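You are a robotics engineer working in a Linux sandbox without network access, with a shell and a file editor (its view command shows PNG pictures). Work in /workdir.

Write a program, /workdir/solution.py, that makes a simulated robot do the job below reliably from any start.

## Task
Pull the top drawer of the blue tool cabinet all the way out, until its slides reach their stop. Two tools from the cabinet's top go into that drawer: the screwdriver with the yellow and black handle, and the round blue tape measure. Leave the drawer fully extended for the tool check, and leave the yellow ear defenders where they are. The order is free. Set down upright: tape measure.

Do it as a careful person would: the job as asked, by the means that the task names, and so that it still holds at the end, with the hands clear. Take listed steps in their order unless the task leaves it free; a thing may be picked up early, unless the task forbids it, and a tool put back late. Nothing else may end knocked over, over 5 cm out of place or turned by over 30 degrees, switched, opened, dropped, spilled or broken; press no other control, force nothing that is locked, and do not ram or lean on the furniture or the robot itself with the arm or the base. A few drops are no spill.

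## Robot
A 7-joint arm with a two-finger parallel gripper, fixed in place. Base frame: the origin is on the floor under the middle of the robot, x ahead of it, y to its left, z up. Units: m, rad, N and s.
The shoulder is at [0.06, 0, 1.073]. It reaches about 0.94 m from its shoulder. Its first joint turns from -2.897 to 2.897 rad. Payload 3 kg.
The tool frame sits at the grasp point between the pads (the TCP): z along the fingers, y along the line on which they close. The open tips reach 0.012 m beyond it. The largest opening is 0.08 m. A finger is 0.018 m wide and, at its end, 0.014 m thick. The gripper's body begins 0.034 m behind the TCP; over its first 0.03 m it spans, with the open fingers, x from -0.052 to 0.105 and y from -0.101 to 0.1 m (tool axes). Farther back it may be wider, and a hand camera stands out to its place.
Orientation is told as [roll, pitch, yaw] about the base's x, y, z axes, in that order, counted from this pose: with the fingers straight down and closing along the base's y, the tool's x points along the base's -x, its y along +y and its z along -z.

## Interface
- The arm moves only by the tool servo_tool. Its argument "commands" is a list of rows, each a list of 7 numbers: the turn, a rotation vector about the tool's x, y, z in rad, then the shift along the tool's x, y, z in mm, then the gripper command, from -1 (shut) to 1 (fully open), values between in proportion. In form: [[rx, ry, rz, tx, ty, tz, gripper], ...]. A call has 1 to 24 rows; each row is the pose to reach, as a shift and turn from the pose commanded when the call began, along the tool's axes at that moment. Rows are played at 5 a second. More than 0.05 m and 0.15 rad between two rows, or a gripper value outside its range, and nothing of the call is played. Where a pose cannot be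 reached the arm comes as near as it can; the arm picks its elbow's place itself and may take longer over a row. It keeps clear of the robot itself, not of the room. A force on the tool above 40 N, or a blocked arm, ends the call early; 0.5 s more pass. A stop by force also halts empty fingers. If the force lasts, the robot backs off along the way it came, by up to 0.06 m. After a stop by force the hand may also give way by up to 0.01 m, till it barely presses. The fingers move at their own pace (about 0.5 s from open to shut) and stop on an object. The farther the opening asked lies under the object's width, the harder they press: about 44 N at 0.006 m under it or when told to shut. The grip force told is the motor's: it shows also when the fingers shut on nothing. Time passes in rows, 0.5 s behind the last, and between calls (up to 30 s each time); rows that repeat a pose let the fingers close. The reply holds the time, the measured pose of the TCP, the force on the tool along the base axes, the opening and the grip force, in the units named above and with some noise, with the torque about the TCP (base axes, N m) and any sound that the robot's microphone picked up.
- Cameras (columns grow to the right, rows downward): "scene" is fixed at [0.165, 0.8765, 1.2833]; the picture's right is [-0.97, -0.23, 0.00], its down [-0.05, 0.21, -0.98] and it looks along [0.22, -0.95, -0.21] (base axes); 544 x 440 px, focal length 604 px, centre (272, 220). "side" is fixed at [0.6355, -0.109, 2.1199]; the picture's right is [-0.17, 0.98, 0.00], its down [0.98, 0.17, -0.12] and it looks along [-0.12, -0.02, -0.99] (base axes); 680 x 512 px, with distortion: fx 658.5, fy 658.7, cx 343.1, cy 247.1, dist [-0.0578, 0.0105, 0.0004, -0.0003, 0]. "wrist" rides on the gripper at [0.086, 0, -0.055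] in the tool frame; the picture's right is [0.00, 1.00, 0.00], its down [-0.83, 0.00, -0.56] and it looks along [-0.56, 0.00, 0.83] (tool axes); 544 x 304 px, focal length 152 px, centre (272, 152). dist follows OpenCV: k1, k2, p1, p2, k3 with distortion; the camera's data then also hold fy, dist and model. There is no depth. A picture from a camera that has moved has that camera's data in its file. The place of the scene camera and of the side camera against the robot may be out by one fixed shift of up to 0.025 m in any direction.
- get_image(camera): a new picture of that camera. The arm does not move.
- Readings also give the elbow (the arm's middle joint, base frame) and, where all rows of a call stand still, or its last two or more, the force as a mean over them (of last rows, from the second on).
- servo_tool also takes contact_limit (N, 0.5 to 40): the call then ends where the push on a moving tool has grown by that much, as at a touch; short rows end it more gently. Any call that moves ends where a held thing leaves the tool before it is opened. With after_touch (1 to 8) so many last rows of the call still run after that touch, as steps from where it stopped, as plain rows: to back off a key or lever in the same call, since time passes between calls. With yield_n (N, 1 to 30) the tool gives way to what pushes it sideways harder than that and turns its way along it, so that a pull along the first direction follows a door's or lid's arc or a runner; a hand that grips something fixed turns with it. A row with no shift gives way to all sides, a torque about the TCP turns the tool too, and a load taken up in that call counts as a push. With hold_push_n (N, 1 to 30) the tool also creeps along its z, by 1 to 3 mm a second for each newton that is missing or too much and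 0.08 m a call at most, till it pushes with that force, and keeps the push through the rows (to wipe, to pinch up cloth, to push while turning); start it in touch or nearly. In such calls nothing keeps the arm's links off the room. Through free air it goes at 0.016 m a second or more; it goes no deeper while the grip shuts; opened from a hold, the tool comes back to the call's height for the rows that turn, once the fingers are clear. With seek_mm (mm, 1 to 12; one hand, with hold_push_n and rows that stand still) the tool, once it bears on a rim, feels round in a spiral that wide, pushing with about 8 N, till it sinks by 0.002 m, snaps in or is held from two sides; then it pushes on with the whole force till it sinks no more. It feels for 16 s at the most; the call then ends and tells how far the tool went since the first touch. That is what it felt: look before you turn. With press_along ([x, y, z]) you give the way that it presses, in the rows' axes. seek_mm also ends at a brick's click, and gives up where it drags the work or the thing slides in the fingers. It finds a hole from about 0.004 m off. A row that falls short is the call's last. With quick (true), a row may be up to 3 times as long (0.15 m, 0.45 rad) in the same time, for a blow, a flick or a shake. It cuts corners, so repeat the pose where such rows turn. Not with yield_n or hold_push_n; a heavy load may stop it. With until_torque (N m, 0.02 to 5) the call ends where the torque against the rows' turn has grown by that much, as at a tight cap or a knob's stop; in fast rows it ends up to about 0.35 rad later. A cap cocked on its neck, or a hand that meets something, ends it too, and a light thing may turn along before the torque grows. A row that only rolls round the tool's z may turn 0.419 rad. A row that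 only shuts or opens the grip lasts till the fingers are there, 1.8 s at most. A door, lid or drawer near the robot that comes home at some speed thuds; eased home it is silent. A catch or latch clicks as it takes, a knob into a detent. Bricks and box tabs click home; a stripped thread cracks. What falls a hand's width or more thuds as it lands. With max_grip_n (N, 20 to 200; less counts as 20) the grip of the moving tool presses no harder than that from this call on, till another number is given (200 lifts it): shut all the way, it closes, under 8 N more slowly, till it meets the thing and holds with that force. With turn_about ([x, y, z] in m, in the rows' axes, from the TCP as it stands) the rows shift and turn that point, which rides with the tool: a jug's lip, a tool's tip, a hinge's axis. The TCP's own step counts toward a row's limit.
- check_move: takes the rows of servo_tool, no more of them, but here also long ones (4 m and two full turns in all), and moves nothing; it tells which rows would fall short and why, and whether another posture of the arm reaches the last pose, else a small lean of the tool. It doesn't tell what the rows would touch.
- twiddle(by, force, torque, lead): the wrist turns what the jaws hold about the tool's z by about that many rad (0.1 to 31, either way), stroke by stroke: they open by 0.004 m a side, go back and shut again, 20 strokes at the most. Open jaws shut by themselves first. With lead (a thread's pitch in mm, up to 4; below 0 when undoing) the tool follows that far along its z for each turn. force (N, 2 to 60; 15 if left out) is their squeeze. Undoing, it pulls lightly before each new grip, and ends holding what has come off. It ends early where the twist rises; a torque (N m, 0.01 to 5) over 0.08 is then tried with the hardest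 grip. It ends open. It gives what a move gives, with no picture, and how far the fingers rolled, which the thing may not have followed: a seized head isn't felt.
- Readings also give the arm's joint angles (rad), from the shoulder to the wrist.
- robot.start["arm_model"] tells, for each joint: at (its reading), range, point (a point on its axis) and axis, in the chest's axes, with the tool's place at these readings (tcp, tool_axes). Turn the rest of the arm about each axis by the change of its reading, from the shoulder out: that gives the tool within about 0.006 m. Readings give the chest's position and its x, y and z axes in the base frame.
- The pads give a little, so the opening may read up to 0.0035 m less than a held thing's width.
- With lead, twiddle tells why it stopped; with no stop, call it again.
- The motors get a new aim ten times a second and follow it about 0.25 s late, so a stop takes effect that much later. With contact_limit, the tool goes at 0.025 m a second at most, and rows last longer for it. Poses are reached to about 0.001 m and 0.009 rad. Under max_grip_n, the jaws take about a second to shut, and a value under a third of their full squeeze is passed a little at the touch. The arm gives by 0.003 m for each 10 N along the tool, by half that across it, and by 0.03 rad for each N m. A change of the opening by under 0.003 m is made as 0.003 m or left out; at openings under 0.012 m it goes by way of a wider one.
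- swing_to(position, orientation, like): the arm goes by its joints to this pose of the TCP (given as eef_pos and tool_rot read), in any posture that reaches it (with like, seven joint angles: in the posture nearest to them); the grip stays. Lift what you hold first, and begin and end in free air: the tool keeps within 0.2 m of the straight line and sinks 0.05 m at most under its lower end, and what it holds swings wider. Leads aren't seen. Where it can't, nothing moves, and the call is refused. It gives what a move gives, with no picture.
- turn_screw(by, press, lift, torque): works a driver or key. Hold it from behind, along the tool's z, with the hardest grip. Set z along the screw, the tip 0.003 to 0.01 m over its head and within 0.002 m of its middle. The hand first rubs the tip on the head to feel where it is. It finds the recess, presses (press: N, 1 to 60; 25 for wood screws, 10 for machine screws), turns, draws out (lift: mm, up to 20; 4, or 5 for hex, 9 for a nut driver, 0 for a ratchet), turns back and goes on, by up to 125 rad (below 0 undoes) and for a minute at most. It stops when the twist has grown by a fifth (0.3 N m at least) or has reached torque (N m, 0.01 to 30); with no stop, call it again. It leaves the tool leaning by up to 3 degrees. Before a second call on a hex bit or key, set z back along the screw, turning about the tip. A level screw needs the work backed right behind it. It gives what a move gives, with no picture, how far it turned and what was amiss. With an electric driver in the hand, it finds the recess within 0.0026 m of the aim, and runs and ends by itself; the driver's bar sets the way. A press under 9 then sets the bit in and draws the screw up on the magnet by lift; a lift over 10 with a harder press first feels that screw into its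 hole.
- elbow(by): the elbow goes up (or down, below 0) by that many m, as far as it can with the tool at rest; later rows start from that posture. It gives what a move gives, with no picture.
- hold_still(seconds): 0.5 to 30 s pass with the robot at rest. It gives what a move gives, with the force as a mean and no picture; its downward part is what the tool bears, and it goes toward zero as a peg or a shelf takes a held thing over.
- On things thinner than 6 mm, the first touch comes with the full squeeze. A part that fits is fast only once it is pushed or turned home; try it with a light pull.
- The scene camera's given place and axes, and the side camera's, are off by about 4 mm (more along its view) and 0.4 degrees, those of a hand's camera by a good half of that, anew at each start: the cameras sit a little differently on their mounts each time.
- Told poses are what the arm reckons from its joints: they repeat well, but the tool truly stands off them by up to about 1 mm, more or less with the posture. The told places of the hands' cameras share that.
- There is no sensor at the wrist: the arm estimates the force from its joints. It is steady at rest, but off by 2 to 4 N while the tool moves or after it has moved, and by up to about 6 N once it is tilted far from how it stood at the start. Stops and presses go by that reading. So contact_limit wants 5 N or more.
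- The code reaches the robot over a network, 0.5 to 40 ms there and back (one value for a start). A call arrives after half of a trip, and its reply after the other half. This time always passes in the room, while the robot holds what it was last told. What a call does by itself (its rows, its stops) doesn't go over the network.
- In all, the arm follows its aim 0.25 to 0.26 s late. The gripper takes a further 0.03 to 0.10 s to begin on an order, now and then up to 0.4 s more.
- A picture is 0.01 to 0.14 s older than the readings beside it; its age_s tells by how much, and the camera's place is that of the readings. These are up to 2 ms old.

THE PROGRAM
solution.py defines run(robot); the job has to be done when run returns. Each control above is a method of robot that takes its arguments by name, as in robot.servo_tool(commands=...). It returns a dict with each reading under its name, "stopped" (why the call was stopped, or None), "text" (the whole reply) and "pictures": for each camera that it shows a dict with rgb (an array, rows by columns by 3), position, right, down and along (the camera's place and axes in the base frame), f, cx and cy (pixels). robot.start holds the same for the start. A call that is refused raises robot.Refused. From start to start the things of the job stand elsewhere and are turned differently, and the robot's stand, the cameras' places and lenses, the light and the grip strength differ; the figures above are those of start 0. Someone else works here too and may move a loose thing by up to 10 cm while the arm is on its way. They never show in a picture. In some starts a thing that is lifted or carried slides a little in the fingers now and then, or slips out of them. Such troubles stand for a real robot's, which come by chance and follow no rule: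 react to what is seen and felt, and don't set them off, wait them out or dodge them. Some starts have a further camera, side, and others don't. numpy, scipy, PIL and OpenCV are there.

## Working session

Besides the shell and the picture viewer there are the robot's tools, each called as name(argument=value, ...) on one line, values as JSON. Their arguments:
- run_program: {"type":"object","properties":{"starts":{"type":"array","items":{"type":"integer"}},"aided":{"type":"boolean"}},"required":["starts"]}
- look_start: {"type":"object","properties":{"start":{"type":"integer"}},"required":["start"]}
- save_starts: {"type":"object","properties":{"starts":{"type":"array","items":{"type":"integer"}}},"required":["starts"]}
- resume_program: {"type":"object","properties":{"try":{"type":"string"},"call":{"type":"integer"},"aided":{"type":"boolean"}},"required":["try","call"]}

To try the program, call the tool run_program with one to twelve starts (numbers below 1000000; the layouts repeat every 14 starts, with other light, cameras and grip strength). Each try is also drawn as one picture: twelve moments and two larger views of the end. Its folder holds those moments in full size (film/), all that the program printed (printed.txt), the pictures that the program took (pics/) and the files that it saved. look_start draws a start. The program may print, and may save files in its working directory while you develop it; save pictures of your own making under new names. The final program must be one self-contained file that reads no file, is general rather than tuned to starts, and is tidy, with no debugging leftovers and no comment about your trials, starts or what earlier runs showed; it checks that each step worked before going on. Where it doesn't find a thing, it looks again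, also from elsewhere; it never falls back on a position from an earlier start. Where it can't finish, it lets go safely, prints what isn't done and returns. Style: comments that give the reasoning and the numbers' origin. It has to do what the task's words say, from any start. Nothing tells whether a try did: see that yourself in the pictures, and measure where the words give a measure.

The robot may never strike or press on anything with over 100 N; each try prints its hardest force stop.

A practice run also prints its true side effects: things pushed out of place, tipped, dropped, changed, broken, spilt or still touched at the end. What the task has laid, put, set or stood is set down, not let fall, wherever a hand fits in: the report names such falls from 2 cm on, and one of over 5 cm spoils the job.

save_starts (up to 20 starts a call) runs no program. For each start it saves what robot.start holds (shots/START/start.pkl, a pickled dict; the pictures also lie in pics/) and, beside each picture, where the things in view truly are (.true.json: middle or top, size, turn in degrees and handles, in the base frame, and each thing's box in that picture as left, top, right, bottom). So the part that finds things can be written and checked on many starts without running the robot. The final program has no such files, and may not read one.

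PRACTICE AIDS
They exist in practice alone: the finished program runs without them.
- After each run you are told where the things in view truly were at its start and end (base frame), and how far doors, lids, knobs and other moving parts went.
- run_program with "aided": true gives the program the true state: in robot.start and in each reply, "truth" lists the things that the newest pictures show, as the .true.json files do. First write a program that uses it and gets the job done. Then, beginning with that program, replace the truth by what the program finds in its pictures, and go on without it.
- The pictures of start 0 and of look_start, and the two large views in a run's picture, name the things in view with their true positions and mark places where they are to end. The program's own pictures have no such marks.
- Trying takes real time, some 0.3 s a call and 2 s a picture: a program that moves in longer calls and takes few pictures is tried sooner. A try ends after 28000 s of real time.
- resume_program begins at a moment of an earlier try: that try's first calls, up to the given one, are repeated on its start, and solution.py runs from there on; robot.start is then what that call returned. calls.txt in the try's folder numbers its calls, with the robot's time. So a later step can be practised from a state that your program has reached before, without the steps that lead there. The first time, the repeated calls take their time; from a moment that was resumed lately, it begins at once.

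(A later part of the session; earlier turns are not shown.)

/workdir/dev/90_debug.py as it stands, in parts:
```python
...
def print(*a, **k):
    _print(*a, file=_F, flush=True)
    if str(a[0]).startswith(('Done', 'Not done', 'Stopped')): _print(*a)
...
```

```bash
cd /workdir && cat > dev/ev.sh <<'EOF'
#!/bin/bash
# events of a run
for d in /workdir/runs/$1_*; do echo "== $(basename $d) $(grep -c refused $d/dbg.txt) refused; min match $(grep search $d/dbg.txt | python -c "
import sys,ast
b={}
for l in sys.stdin:
    m={}
    for s in ast.literal_eval(l.split('search')[1].strip()): m[s[:4]]=max(m.get(s[:4],-9),float(s[4:].split()[0]))
    for k,v in m.items(): b[k]=min(b.get(k,9),v)
print(b)")"; grep "Setback\|Stopped\|passed its\|blocked\|leant" $d/dbg.txt | sed -e 's/the arm did not get where it was sent (stopped in row [0-9]*: the held thing left.*/SLIP/' -e 's/; looking again.//' -e 's/Setback: //' | cut -c1-150 | tr '\n' '|'; echo; done | grep -v '^$'
EOF
chmod +x dev/ev.sh; dev/ev.sh 022; dev/ev.sh 023
```

```text
== 022_start138 0 refused; min match {'ear ': 0.52, 'scre': 0.71, 'tape': 0.37}
== 022_start139 0 refused; min match {'ear ': 0.61, 'scre': 0.76, 'tape': 0.4}
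the drawer sticks before its stop|
== 022_start140 0 refused; min match {'ear ': 0.51, 'scre': 0.63, 'tape': 0.41}
the screwdriver is not between the jaws|
== 022_start141 0 refused; min match {'ear ': 0.55, 'scre': 0.72, 'tape': 0.45}
== 022_start142 0 refused; min match {'ear ': 0.56, 'scre': 0.69, 'tape': 0.49}
== 022_start143 0 refused; min match {'ear ': 0.42, 'scre': 0.76, 'tape': 0.47}
the screwdriver is not between the jaws|
== 022_start144 0 refused; min match {'ear ': 0.4, 'scre': 0.75, 'tape': 0.36}
== 022_start145 6 refused; min match {'ear ': 0.42, 'scre': 0.78, 'tape': 0.41}
== 022_start146 0 refused; min match {'ear ': 0.48, 'scre': 0.78, 'tape': 0.43}
the screwdriver is not between the jaws|
== 022_start147 0 refused; min match {'ear ': 0.46, 'scre': 0.62, 'tape': 0.44}
== 022_start148 0 refused; min match {'ear ': 0.45, 'scre': 0.63, 'tape': 0.48}
== 022_start149 0 refused; min match {'ear ': 0.5, 'scre': 0.68, 'tape': 0.51}
== 023_start1150 0 refused; min match {'ear ': 0.49, 'scre': 0.72, 'tape': 0.5}
== 023_start1151 0 refused; min match {'ear ': 0.46, 'scre': 0.79, 'tape': 0.48}
SLIP|SLIP|
== 023_start1152 0 refused; min match {'ear ': 0.48, 'scre': 0.73, 'tape': 0.43}
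== 023_start1153 3 refused; min match {'ear ': 0.52, 'scre': 0.7, 'tape': 0.5}
== 023_start1154 0 refused; min match {'ear ': 0.42, 'scre': 0.7, 'tape': 0.41}
SLIP|
== 023_start1155 0 refused; min match {'ear ': 0.45, 'scre': 0.64, 'tape': 0.39}
== 023_start1156 0 refused; min match {'ear ': 0.52, 'scre': 0.78, 'tape': 0.43}
the fingers met something beside the screwdriver|
== 023_start1157 0 refused; min match {'ear ': 0.35, 'scre': 0.71, 'tape': 0.41}
== 023_start1158 0 refused; min match {'ear ': 0.44, 'scre': 0.78, 'tape': 0.32}
the fingers met something beside the screwdriver|
== 023_start1159 0 refused; min match {'ear ': 0.53, 'scre': 0.78, 'tape': 0.4}
== 023_start1160 0 refused; min match {'ear ': 0.53, 'scre': 0.77, 'tape': 0.31}
== 023_start1162 0 refused; min match {'ear ': 0.5, 'scre': 0.69, 'tape': 0.45}
SLIP|
```

```bash
cd /workdir && grep -B1 -A1 "refused" runs/022_start145/dbg.txt | cut -c1-140; grep -n "swing_to" runs/022_start145/calls.txt | head -12 | cut -c1-330
```

```text
  #7 swing [ 0.061 -0.698  0.649  2.381  0.407  1.367  0.504] off 0.01
  #10 refused the robot refused a call (it found no way there; nothing moved)
  #11 swing [ 0.201 -0.557  0.344  2.386  0.188  1.288 -1.127] off 0.04
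--
  #43 swing [-0.438 -0.648  0.941  2.201  0.517  1.389  0.288] off 0.04
  #46 refused the robot refused a call (it found no way there; nothing moved)
  #47 swing [-0.131 -0.654  0.604  2.377  0.361  1.34  -1.286] off 0.06
--
  #73 swing [ 0.063 -0.696  0.646  2.381  0.407  1.368  0.504] off 0.01
  #76 refused the robot refused a call (it found no way there; nothing moved)
  #77 swing [ 0.206 -0.552  0.339  2.382  0.183  1.292 -1.127] off 0.04
--
  #99 feel left 0.0250 {'expected': 0.028} [ 0.182  0.278  0.625  2.37  -0.305  0.567 -2.096]
  #104 refused the robot refused a call (it found no way there; nothing moved)
  #105 refused the robot refused a call (it found no way there; nothing moved)
  #106 swing [-0.429 -0.651  0.934  2.208  0.522  1.384  0.29 ] off 0.04
  #109 refused the robot refused a call (it found no way there; nothing moved)
  #110 swing [-0.126 -0.651  0.6    2.377  0.358  1.339 -1.283] off 0.06
1:1 3.3 s swing_to
4:4 7.4 s swing_to
7:7 17.4 s swing_to
10:10 21.5 s swing_to
13:13 27.6 s swing_to
24:24 56.2 s swing_to
27:27 60.0 s swing_to
30:30 67.3 s swing_to
42:42 92.1 s swing_to
45:45 96.2 s swing_to
48:48 100.9 s swing_to
51:51 104.2 s swing_to
```

View /workdir/runs/022_start145/film.png

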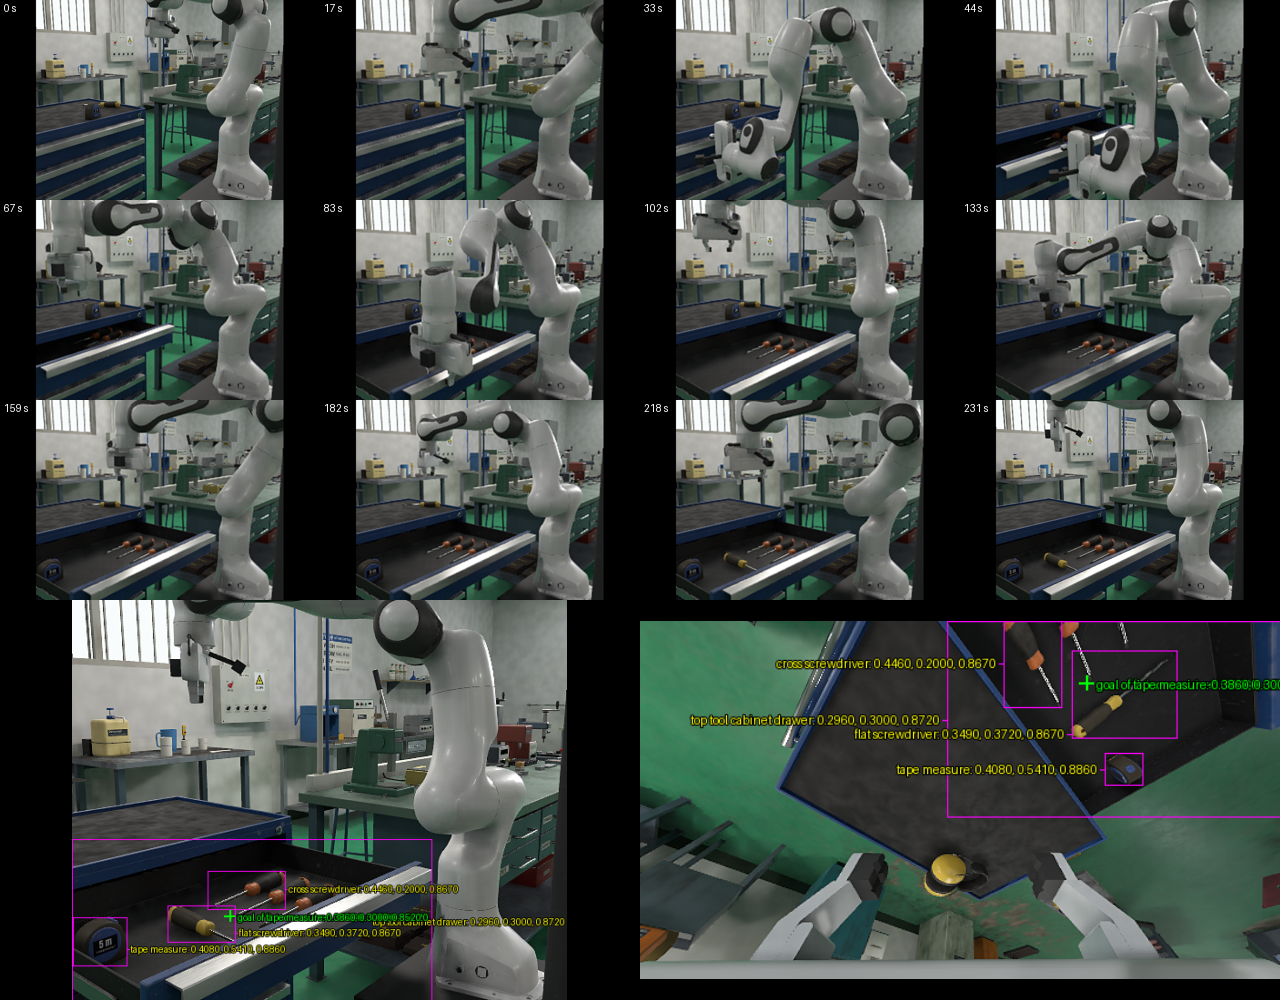

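```bash
cd /workdir && cat build.sh && wc -l src/*.py && cat src/10_head.py src/20_see.py
```

```text
#!/bin/bash
cd /workdir
case "$1" in
  final) cat src/*.py > solution.py;;
  lay) cat src/*.py dev/90_debug.py dev/91_lay.py > solution.py;;
  *) cat src/*.py dev/90_debug.py > solution.py;;
esac
python -c "import ast;ast.parse(open('solution.py').read())" && wc -l solution.py
  125 src/10_head.py
  392 src/20_see.py
  148 src/30_arm.py
  333 src/40_plan.py
  314 src/50_job.py
 1312 total
"""Pull the top drawer of the blue tool cabinet out to its stop and set the tape
measure (upright) and the yellow screwdriver down in it.

Only the wrist camera is used: it is there at every start and is the best placed.
The cabinet is found by its blue rim, the loose things by fitting small coloured
models to the pictures. Every movement is rehearsed on a model of the arm and of
the cabinet first, and whatever comes near a surface goes slowly and by touch.
All lengths are in metres, all angles in radians.
"""
import copy
import itertools
from collections import namedtuple

import cv2
import numpy as np
from scipy import ndimage
from scipy.spatial.transform import Rotation

X, Y, Z = np.eye(3)

# The cabinet, measured by touch and by triangulation. Its own frame has the origin
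# on the floor under the middle of the front face; u points out of the front, the
# way that the drawer opens, and v along the front.
WIDTH, DEPTH, RIM = 0.680, 0.460, 0.008
MAT_Z, RIM_Z = 0.960, 0.970
BAR_V, BAR_Z = 0.410, 0.900          # the push bar on its side
# The drawer. Its pull is an L-shaped strip, a flat plate with a lip hanging down.
TRAVEL = 0.375                       # what the slides allow; the stop itself is felt
FLOOR_Z, WALL_Z, FRONT_Z = 0.852, 0.912, 0.931
INSIDE_V, FRONT_V, FRONT_THICK = 0.300, 0.310, 0.018
PULL_V, PULL_OUT = 0.293, 0.034      # half the pull's length; how far it stands out
LIP_Z = 0.916                        # the lip's middle

# Where things can rest: the height, and the least and greatest (u, v).
Floor = namedtuple("Floor", "height low high")
TOP = Floor(MAT_Z, (-DEPTH, -WIDTH / 2), (0.0, WIDTH / 2))
DRAWER = Floor(FLOOR_Z, (-0.030, -INSIDE_V), (TRAVEL - FRONT_THICK, INSIDE_V))

FULL_OPENING = 0.080
WRIST = 0.207                        # from the TCP back to the wrist's axis


class Setback(Exception):
    """A step did not work out; the caller looks again and has another go."""


class NoWay(Setback):
    """Every way of doing a step is out of reach or has no room."""


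# ---------------------------------------------------------------- poses (4 x 4)

def pose(position=(0, 0, 0), turn=(0, 0, 0)):
    """Poses from positions and rotation vectors; both may be stacked."""
    position, turn = np.broadcast_arrays(np.asarray(position, float), np.asarray(turn, float))
    result = np.zeros(position.shape[:-1] + (4, 4))
    rotations = Rotation.from_rotvec(turn.reshape(-1, 3).copy()).as_matrix()
    result[..., :3, :3] = rotations.reshape(position.shape[:-1] + (3, 3))
    result[..., :3, 3] = position
    result[..., 3, 3] = 1
    return result


def tool_pose(position, z_axis, x_axis):
    """The pose with the fingers along z_axis and the camera on the side of x_axis."""
    result = pose(position)
    result[:3, :3] = np.column_stack([x_axis, np.cross(z_axis, x_axis), z_axis])
    return result


def shifted(poses, offset):
    """The same poses, moved by an offset along the base's axes."""
    return poses + pose(offset) - np.eye(4)


def turned(poses, turn):
    """The same poses, turned on the spot about the base's axes."""
    result = pose(turn=turn) @ poses
    result[..., :3, 3] = poses[..., :3, 3]
    return result


def turn_of(rotations):
    return Rotation.from_matrix(rotations.reshape(-1, 3, 3)).as_rotvec().reshape(rotations.shape[:-1])


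def difference(start, end):
    """The shift and the turn, along the base's axes, that lead from start to end."""
    return (end[..., :3, 3] - start[..., :3, 3],
            turn_of(end[..., :3, :3] @ np.swapaxes(start[..., :3, :3], -1, -2)))


def gap(start, end):
    """How far two poses are apart; 0.1 rad counts as 0.01 m."""
    shift, turn = difference(start, end)
    return length(shift) + 0.1 * length(turn)


def between(start, end, share):
    shift, turn = difference(start, end)
    return shifted(turned(start, share * turn), share * shift)


def apply(poses, points):
    """Points (n, 3) carried by each of the poses: (..., n, 3)."""
    return points @ np.swapaxes(poses[..., :3, :3], -1, -2) + poses[..., None, :3, 3]


def length(vectors):
    return np.linalg.norm(vectors, axis=-1)


def lattice(*axes):
    """All combinations of the given values, one row each."""
    return np.stack(np.meshgrid(*axes, indexing="ij"), -1).reshape(-1, len(axes)).astype(float)


def ramp(values, zero, one):
    return np.clip((values - zero) / (one - zero), 0, 1)


def spots_on(floor, spacing):
    """Points all over a floor, in the cabinet's frame."""
    return lattice(*[np.arange(low + 0.015, high - 0.014, spacing) for low, high in zip(floor.low, floor.high)],
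                   [floor.height])


# ---------------------------------------------------------------- pictures

# Colour classes, then two plain measures: log brightness, and blue less red.
BLUE, BROWN, YELLOW, ORANGE, STEEL, DARK, GREY, PALE, ANY, LIGHT, BLUENESS = range(11)


def finger_corners(opening, side):
    """Corners of one finger in the tool frame: 14 mm thick at the tip, 27 at the root."""
    return np.array([[x * half, side * (opening / 2 + y * thick), z]
                     for z, half, thick in ((0.0125, 0.009, 0.014), (-0.006, 0.009, 0.015),
                                            (-0.022, 0.010, 0.027), (-0.040, 0.011, 0.027))
                     for x in (-1, 1) for y in (0, 1)])


class View:
    """A wrist picture as evidence per colour class: 1 for, -1 against, 0 not seen.

    mount is the camera's shift from its told place, along its own axes.
    """

    def __init__(self, picture, tool, opening, mount=(0, 0, 0)):
        self.tool = tool
        self.axes = np.array([picture["right"], picture["down"], picture["along"]], float)
        self.origin = np.add(picture["position"], mount @ self.axes)
        self.focal = np.array([picture["f"], picture.get("fy", picture["f"])])
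        self.centre = np.array([picture["cx"], picture["cy"]]) - 0.5
        rgb = np.ascontiguousarray(picture["rgb"])
        if "dist" in picture:
            matrix = np.eye(3)
            matrix[:2, :2], matrix[:2, 2] = np.diag(self.focal), self.centre
            rgb = cv2.undistort(rgb, matrix, np.array(picture["dist"], float))
        self.evidence = self._evidence(rgb)
        self.evidence[self._hidden(rgb.shape[:2], opening), :LIGHT] = 0

    @staticmethod
    def _evidence(rgb):
        # Logarithms of colour ratios do not depend on the brightness. Counted from the
        # grey mat, log(red / blue) is about 0.2 on the tools' brown-black rubber, over
        # 0.7 on yellow and orange, and under -0.5 on the blue paint and plastic.
        smooth = cv2.GaussianBlur(rgb.astype(np.float32), (0, 0), 0.7) + 6
        red, green, blue = np.moveaxis(np.log(smooth), -1, 0)
        warm, greenish, light = red - blue, green - (red + blue) / 2, smooth.mean(-1)
        mat = (abs(warm) < 0.2) & (abs(greenish) < 0.08) & (light < 110)
        level = np.median(light)
        if mat.any():
            warm, greenish = warm - np.median(warm[mat]), greenish - np.median(greenish[mat])
            level = np.median(light[mat])
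        around = cv2.medianBlur(np.clip(light, 1, 255).astype(np.uint8), 15).astype(np.float32)
        strong = ramp(warm, 0.40, 0.65)
        # Red exceeds green by about a fifth on yellow and by over half on orange.
        yellow = ramp(red - green, 0.42, 0.30)
        classes = {BLUE: ramp(-warm, 0.10, 0.40) * ramp(-warm / 2 - greenish, 0.0, 0.12),
                   BROWN: ramp(warm, 0.05, 0.14) * (1 - strong),
                   YELLOW: strong * yellow,
                   ORANGE: strong * (1 - yellow),
                   STEEL: ramp(abs(np.log((light + 10) / (around + 10))), 0.09, 0.30),
                   DARK: ramp(light / level, 0.85, 0.55),
                   GREY: ramp(abs(warm), 0.22, 0.10) * ramp(greenish, 0.13, 0.07),
                   PALE: ramp(light / level, 1.2, 1.7) * ramp(abs(warm), 0.30, 0.15)}
        evidence = np.zeros(warm.shape + (BLUENESS + 1,), np.float32)
        for colour, share in classes.items():
            evidence[..., colour] = 2 * share - 1
        evidence[..., LIGHT] = np.log(light)
        evidence[..., BLUENESS] = -warm * light / level
        return evidence

    def _hidden(self, size, opening):
        """The pixels behind the fingers and the gripper's body, and the border."""
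        hidden = np.ones(size, np.uint8)
        hidden[1:-1, 1:-1] = 0
        body = lattice([-0.03, 0.03], [-0.1, 0.1], [-0.036, -0.05])
        for corners in (finger_corners(opening, -1), finger_corners(opening, 1), body):
            pixels = self.project(apply(self.tool, corners))[0]
            cv2.fillConvexPoly(hidden, cv2.convexHull(pixels.round().astype(np.int32)), 1)
        return cv2.dilate(hidden, np.ones((3, 3), np.uint8)) > 0

    def without(self, points):
        """The same view with a thing that is accounted for blanked out."""
        pixels, depth = self.project(points)
        covered = np.zeros(self.evidence.shape[:2], np.uint8)
        if (depth > 0.02).all():
            outline = cv2.convexHull(pixels.round().astype(np.int32))
            cv2.polylines(cv2.fillConvexPoly(covered, outline, 1), [outline], True, 1, 5)
        rest = copy.copy(self)
        rest.evidence = self.evidence * (covered == 0)[..., None]
        return rest

    def project(self, points):
        local = (points - self.origin) @ self.axes.T
        depth = local[..., 2]
        return local[..., :2] / np.maximum(depth, 1e-3)[..., None] * self.focal + self.centre, depth

    def read(self, points, colour):
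        """The evidence for a colour (one, or one per point) where the points appear."""
        pixels, depth = self.project(points)
        rows, columns, _ = self.evidence.shape
        x = np.clip(pixels[..., 0], 0, columns - 1.001)
        y = np.clip(pixels[..., 1], 0, rows - 1.001)
        i, j = y.astype(int), x.astype(int)
        y, x, seen = y - i, x - j, self.evidence
        upper = seen[i, j, colour] * (1 - x) + seen[i, j + 1, colour] * x
        lower = seen[i + 1, j, colour] * (1 - x) + seen[i + 1, j + 1, colour] * x
        return (upper * (1 - y) + lower * y) * (depth > 0.01)


def camera_mount(view, opening):
    """How far the camera sits off its told place, from where it sees the fingers.

    It is often 3 mm and at times 9. The dark pads have sharp edges against the pale
    metal; they are given by their ends (outward from the pad's face, along the
    finger) and a step to their pale side.
    """
    edges = [((9.0, -5.0), (9.0, 7.5), (0.9, 0)), ((1.0, -6.0), (5.0, -6.0), (0, -0.9)),
             ((7.5, -6.8), (3.0, -11.3), (0.6, -0.6))]
    pale, dark = (np.vstack([np.linspace(a, b, 8) + sign * np.array(step) for a, b, step in edges]) / 1000
                  for sign in (1, -1))
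    # The jaws' middle lies 0.8 mm beside the told TCP.
    pale, dark = (apply(view.tool, np.array([(0.009, side * (opening / 2 + y) - 0.0008, z)
                                             for side in (-1, 1) for y, z in points]))
                  for points in (pale, dark))
    mount = np.zeros(3)
    for step, count in ((0.001, 6), (0.0002, 5)):
        mounts = mount + lattice(*[np.arange(-count, count + 1) * step] * 3) * (1, 1, 2)
        shifts = (mounts @ view.axes)[:, None]
        contrast = view.read(pale - shifts, LIGHT) - view.read(dark - shifts, LIGHT)
        mount = mounts[np.argmax(np.tanh(contrast).sum(1))]
    return mount


# ---------------------------------------------------------------- the loose things

Surface = namedtuple("Surface", "points normals colours")


class Shape:
    """A thing as coloured surface points, coarse for searching and fine for fitting.

    solid(x, y, z) gives the distance to the surface (below 0 inside) and the colour;
    rests lists how the thing can lie, as poses over a floor at height 0, and odds
    what is added to the match of each when they are compared.
    """

    def __init__(self, name, solid, low, high, spacing, rests, odds=(0,)):
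        self.name, self.rests, self.odds = name, np.array(rests), odds
        self.fine, self.coarse = (self._sample(solid, low, high, s) for s in (spacing, 3.3 * spacing))

    @staticmethod
    def _sample(solid, low, high, spacing):
        # A lattice set askew spreads the points evenly over flat faces and their edges.
        middle, reach = np.add(low, high) / 2, length(np.subtract(high, low)) / 2
        grid = apply(pose(middle, (0.4, 0.7, 0.2)), lattice(*[np.arange(-reach, reach, spacing)] * 3))
        grid = grid[abs(solid(*grid.T)[0]) < spacing / 2]
        slope = np.stack([solid(*(grid + d).T)[0] - solid(*(grid - d).T)[0] for d in 3e-4 * np.eye(3)], -1)
        normals = slope / np.maximum(length(slope), 1e-9)[:, None]
        points = grid - solid(*grid.T)[0][:, None] * normals
        return Surface(points, normals, solid(*points.T)[1])


def tape_solid(x, y, z):
    """A round case on a flat foot, with a blue disc on each face and a blue lock button.

    The origin is the discs' centre. A belt clip covers part of one disc and a
    label part of the other.
    """
    radius = np.hypot(x, z)
    outline = np.minimum(radius - 0.035, np.maximum(abs(x - 0.002) - 0.032, z))
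    case = np.maximum.reduce([outline, -z - 0.0335, abs(y) - 0.0155])
    button = np.sqrt((x - 0.019) ** 2 + y ** 2 + (z - 0.025) ** 2) - 0.010
    disc = (radius < 0.0275) & (abs(y) > 0.012)
    covered = np.where(y > 0, abs(x) < 0.011, (abs(x) < 0.020) & (abs(z) < 0.012))
    colour = np.select([disc & covered, disc | (button < case)], [ANY, BLUE], BROWN)
    return np.minimum(case, button), colour


def screwdriver_solid(x, y, z):
    """Yellow butt, dark grip, yellow collar, steel shaft; the origin is mid-grip."""
    radius = np.interp(x, [-0.047, -0.040, -0.030, 0.0, 0.020, 0.032, 0.045, 0.058],
                       [0.008, 0.014, 0.0165, 0.0165, 0.0145, 0.012, 0.013, 0.011])
    handle = np.maximum(np.hypot(y, z) - radius, abs(x - 0.0055) - 0.0525)
    shaft = np.maximum(np.hypot(y, z) - 0.003, abs(x - 0.11) - 0.057)
    return np.minimum(handle, shaft), np.select([x > 0.059, abs(x) < 0.0315], [STEEL, BROWN], YELLOW)


def defenders_solid(x, y, z):
    """Two yellow cups, cushion to cushion, and the dark headband lying beside them."""
    cups = (np.sqrt(((abs(x) - 0.026) / 0.037) ** 2 + (y / 0.050) ** 2 + (z / 0.041) ** 2) - 1) * 0.04
    band = np.maximum.reduce([abs(np.hypot(x, y - 0.088) - 0.050) - 0.006, abs(z + 0.022) - 0.018, 0.07 - y])
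    return np.minimum(cups, band), np.select([band < cups, abs(x) > 0.027], [DARK, YELLOW], ANY)


# The tape measure's first rest is upright; after a fall it may lie on a face or, rarely, on an
# end. Being round, it looks much the same on an end as upright, so an end needs a clear lead.
TAPE = Shape("tape measure", tape_solid, (-0.04, -0.02, -0.04), (0.04, 0.02, 0.04), 0.003,
             [pose(0.0335 * Z)] + [pose(height * Z, sign * np.pi / 2 * axis)
                                   for height, axis in ((0.0165, X), (0.034, Y)) for sign in (1, -1)],
             odds=(0, 0, 0, -0.15, -0.15))
SCREWDRIVER = Shape("screwdriver", screwdriver_solid, (-0.05, -0.02, -0.02), (0.17, 0.02, 0.02), 0.0028,
                    [pose(0.0155 * Z)])
DEFENDERS = Shape("ear defenders", defenders_solid, (-0.07, -0.06, -0.05), (0.07, 0.15, 0.05), 0.007,
                  [pose(0.041 * Z)])

Sighting = namedtuple("Sighting", "pose match")


def agreement(surface, poses, views):
    """The evidence summed over a thing's image, and that image's size: (view, pose, colour)."""
    points = apply(poses, surface.points)
    normals = surface.normals @ np.swapaxes(poses[..., :3, :3], -1, -2)
    members = surface.colours[:, None] == np.setdiff1d(surface.colours, ANY)
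    sums, sizes = [], []
    for view in views:
        rays = view.origin - points
        area = np.maximum((normals * rays).sum(-1), 0) / length(rays) ** 3
        sums.append((area * view.read(points, surface.colours)) @ members)
        sizes.append(area @ members)
    return np.array(sums), np.array(sizes)


def match_of(sums, sizes):
    """From -1 to 1. Each colour counts alike, so a thing must show all of its colours."""
    scale = sizes.sum(-1, keepdims=True)
    return ((sums / scale).sum(0) / ((sizes / scale).sum(0) + 1e-3)).mean(-1)


def fit(shape, start, views):
    """Slide and turn a first guess on its floor until it covers the most agreeing pixels.

    A turn of 1 rad is weighed like a shift of 0.04 m, about the size of the things.
    """
    scale = agreement(shape.fine, start, views)[1].sum(-1, keepdims=True)
    moves, best, step = lattice(*[(0, -1, 1)] * 3), start, 0.005
    for _ in range(40):
        poses = shifted(turned(best, moves * Z * step / 0.04), moves * (X + Y) * step)
        sums, sizes = agreement(shape.fine, poses, views)
        index = np.argmax((sums.sum(-1) / scale).sum(0))
        best, match = poses[index], match_of(sums, sizes)[index]
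        if index == 0:
            step /= 2
            if step < 0.0003:
                break
    return Sighting(best, match)


def is_gone(shape, place, view):
    """Whether a view looks down on the place where a thing was, and shows nothing like it there."""
    ray = view.origin - place[:3, 3]
    return ray[2] > 0.3 * length(ray) and match_of(*agreement(shape.coarse, place, [view])) < -0.35


def search(shape, frame, floor, views):
    """The best fit of a thing that rests anywhere on a floor of the cabinet."""
    spots = apply(frame, spots_on(floor, 0.01))
    near = lattice([-0.03, -0.015, 0, 0.015, 0.03], [-0.03, -0.015, 0, 0.015, 0.03], [0.005])
    colours = np.intersect1d(shape.coarse.colours, [BLUE, BROWN, YELLOW])
    bulk = shape.coarse.points[np.isin(shape.coarse.colours, colours)]
    yaws = np.arange(0, 2 * np.pi, np.pi / 8)[:, None] * Z

    def overhangs(poses):
        # Without this, a yellow trolley on the workshop's floor passes for a thing at the edge.
        places = apply(np.linalg.inv(frame) @ poses, bulk)[..., :2]
        return abs(places - np.clip(places, floor.low, floor.high)).max((-1, -2)) > 0.012

    sightings = []
    for rest, odds in zip(shape.rests, shape.odds):
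        # Only spots with all of the thing's hues nearby are worth trying.
        probes = (spots + rest[:3, 3])[:, None] + near
        shares = [sum(np.maximum(view.read(probes, c), 0).mean(-1) for view in views) for c in colours]
        likely = spots[np.argsort(-np.prod(np.add(shares, 0.01), 0))[:400]]
        poses = (pose(likely[:, None], yaws) @ rest).reshape(-1, 4, 4)
        scores = match_of(*agreement(shape.coarse, poses, views)) - 2 * overhangs(poses)
        for _ in range(3):
            start = poses[np.argmax(scores)]
            found = fit(shape, start, views)
            found = found._replace(match=-1.0) if overhangs(found.pose) else found
            sightings.append((found.match + odds, found))
            shift, turn = difference(start, poses)
            scores[(length(shift) < 0.03) & (length(turn) < 0.8)] = -1
            if scores.max() < -0.2:
                break
    return max(sightings, key=lambda rated: rated[0])[1]


# ---------------------------------------------------------------- the cabinet

def guess_cabinet(views, robot_at):
    """Coarse search of a top view for a grey rectangle with a blue outline."""
    cell, axis = 0.01, np.arange(-1.5, 1.5, 0.01)
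    ground = lattice(axis, axis, [RIM_Z]).reshape(len(axis), len(axis), 3)
    blue, grey = (np.clip(sum(view.read(ground, c) for view in views), -1, 1).astype(np.float32)
                  for c in (BLUE, GREY))
    # The rim is narrower than a cell and the yaw is tried in steps, so the blue is widened.
    blue = np.maximum(cv2.dilate(blue, np.ones((3, 3), np.uint8)), -0.3)
    offsets = lattice(*[np.arange(-42, 43) * cell] * 2, [0])
    best = (-np.inf, None)
    for yaw in np.arange(0, np.pi, np.pi / 45):
        u, v, _ = abs(apply(pose(turn=-yaw * Z), offsets)).T
        edge = np.maximum(u - DEPTH / 2, v - WIDTH / 2).reshape(85, 85)
        score = sum(cv2.filter2D(image, -1, (mask / mask.sum()).astype(np.float32))
                    for image, mask in ((blue, abs(edge + RIM / 2) < cell / 2), (grey, edge < -0.02)))
        index = np.unravel_index(np.argmax(score), score.shape)
        if score[index] > best[0]:
            best = (score[index], pose(ground[index] * (1, 1, 0), yaw * Z))
    # Of the two long sides, the front is the one with the pale pull; the robot's side
    # of the cabinet decides where the pictures do not.
    frames = [best[1] @ pose(turn=flip * Z) @ pose(DEPTH / 2 * X) for flip in (0, np.pi)]
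    pull = lattice([PULL_OUT / 2], np.linspace(-0.25, 0.25, 21), [FRONT_Z])
    return max(frames, key=lambda frame: np.sign((robot_at - best[1][:3, 3]) @ frame[:3, 0]) / 2
               + np.mean([view.read(apply(frame, pull), PALE) for view in views]))


def fit_cabinet(frame, views):
    """Fit the frame to the rim's inner edge. Also gives the share of each side that was seen."""
    middle = np.array([-DEPTH / 2, 0, 0])
    sides = [(sign * axis, distance, half) for sign in (1, -1)
             for axis, distance, half in ((X, DEPTH / 2, WIDTH / 2), (Y, WIDTH / 2, DEPTH / 2))]
    for reach in (0.04, 0.02, 0.01):
        offsets = np.arange(-reach, reach, 0.0005)
        rows, seen = [], np.zeros((4, 40), bool)
        for view, (number, (outward, distance, half)) in itertools.product(views, enumerate(sides)):
            line = (middle + (distance - RIM) * outward + RIM_Z * Z
                    + np.linspace(0.02 - half, half - 0.02, 40)[:, None] * np.cross(Z, outward))
            rays = line - apply(np.linalg.inv(frame), view.origin[None])
            # Seen from inside, the blue goes on down the rim's dim inner face, so the edge
            # may show anywhere on that face: half of it is taken off, half is doubt.
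            face = np.maximum(rays @ outward / abs(rays[:, 2]), 0) * (RIM_Z - MAT_Z) / 2
            pixel = length(rays) ** 2 / abs(rays[:, 2]) / view.focal[0]
            points = apply(frame, line[:, None] + (offsets - face[:, None])[..., None] * outward)
            step = np.minimum(pixel, 0.004)[:, None, None] * (frame[:3, :3] @ outward)
            rise = view.read(points + step, BLUENESS) - view.read(points - step, BLUENESS)
            rise *= (view.read(points + step, BLUE) > 0) & (view.read(points - 2.5 * step, GREY) > 0)
            good = rise.max(1) > 0.15
            seen[number] |= good
            rows.append(np.column_stack([np.tile(outward[:2], (40, 1)), np.cross(Z, line - middle) @ outward,
                                         offsets[rise.argmax(1)], 0.001 + pixel / 2 + face])[good])
        slopes, misses, doubts = np.hsplit(np.vstack(rows), [3, 4])
        weights = doubts ** -2
        for _ in range(8):
            # Outliers (things in front of the rim) lose their weight; what is not seen stays put.
            change = np.linalg.solve((slopes * weights).T @ slopes + 1e3 * np.eye(3), (slopes * weights).T @ misses)
            weights = 1 / (doubts ** 2 + (slopes @ change - misses) ** 2)
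        u, v, yaw = change[:, 0]
        frame = frame @ pose(middle + (u, v, 0), yaw * Z) @ pose(-middle)
    return frame, seen.mean(1)


def drawer_extension(frame, views, earlier):
    """How far the drawer is out: where its blue front ends and its pale pull begins.

    Where no view shows that edge, the earlier measure stands.
    """
    places = np.arange(-0.03, TRAVEL + 0.06, 0.001)
    points = apply(frame, lattice(places, np.linspace(-0.27, 0.27, 28), [FRONT_Z - 0.002]))
    edges = []
    for view in views:
        blue, pale = (view.read(points, colour).reshape(len(places), -1) for colour in (BLUE, PALE))
        shown = (blue != 0).sum(1) + 4
        blue, pale = blue.sum(1) / shown, pale.sum(1) / shown
        edges.append([(blue[i - 6:i].mean() - blue[i:i + 6].mean()) / 2 + pale[i + 4:i + 28].mean()
                      for i in range(10, len(places) - 28)])
    # The edge scores 0.7 to 1.6; the cabinet's own blue face, having no pull, 0.4 at most.
    if np.max(edges) < 0.55:
        return earlier
    return np.clip(places[10 + np.argmax((np.maximum(edges, 0) ** 2).sum(0))] - 0.0005, 0, TRAVEL)


DRAWER_CELLS = lattice(np.arange(1, 89) * 0.004, np.arange(-74, 75) * 0.004, [FLOOR_Z])


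def drawer_contents(frame, extension, views, earlier):
    """Which cells of the open drawer's floor are taken; a cell that no view shows stays as it was.

    A cell is taken if, at some height, a view has a colour or steel there and none the bare liner.
    """
    taken = np.zeros(len(DRAWER_CELLS), bool)
    for height in (0.026, 0.015, 0.005):
        points, marked, free = DRAWER_CELLS + height * Z, False, False
        for view in views:
            eye = apply(np.linalg.inv(frame), view.origin[None])[0]
            rim, front, wall = (points + (eye - points) * (z - points[0, 2]) / (eye[2] - points[0, 2])
                                for z in (RIM_Z, FRONT_Z, WALL_Z))
            gaps = np.min([rim[:, 0], extension - FRONT_THICK - front[:, 0], INSIDE_V - abs(wall[:, 1])], 0)
            marks = np.max([view.read(apply(frame, points), c) for c in (BLUE, YELLOW, ORANGE, STEEL)], 0)
            marked |= (gaps > 0.008) & (marks > 0)
            free |= (gaps > 0.008) & (marks < -0.3)
        taken |= marked & ~free
    # Grain makes specks; even a bare shaft covers 25 cells.
    labels = ndimage.label(taken.reshape(88, -1), np.ones((3, 3)))[0]
    taken = (labels > 0) & (np.bincount(labels.ravel())[labels] >= 20)
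    # Blackened tips and dark grips hardly show against the liner: they add 8 mm all round.
    return ndimage.binary_dilation(taken, np.ones((5, 5))).ravel() | earlier & ~(marked | free)
```

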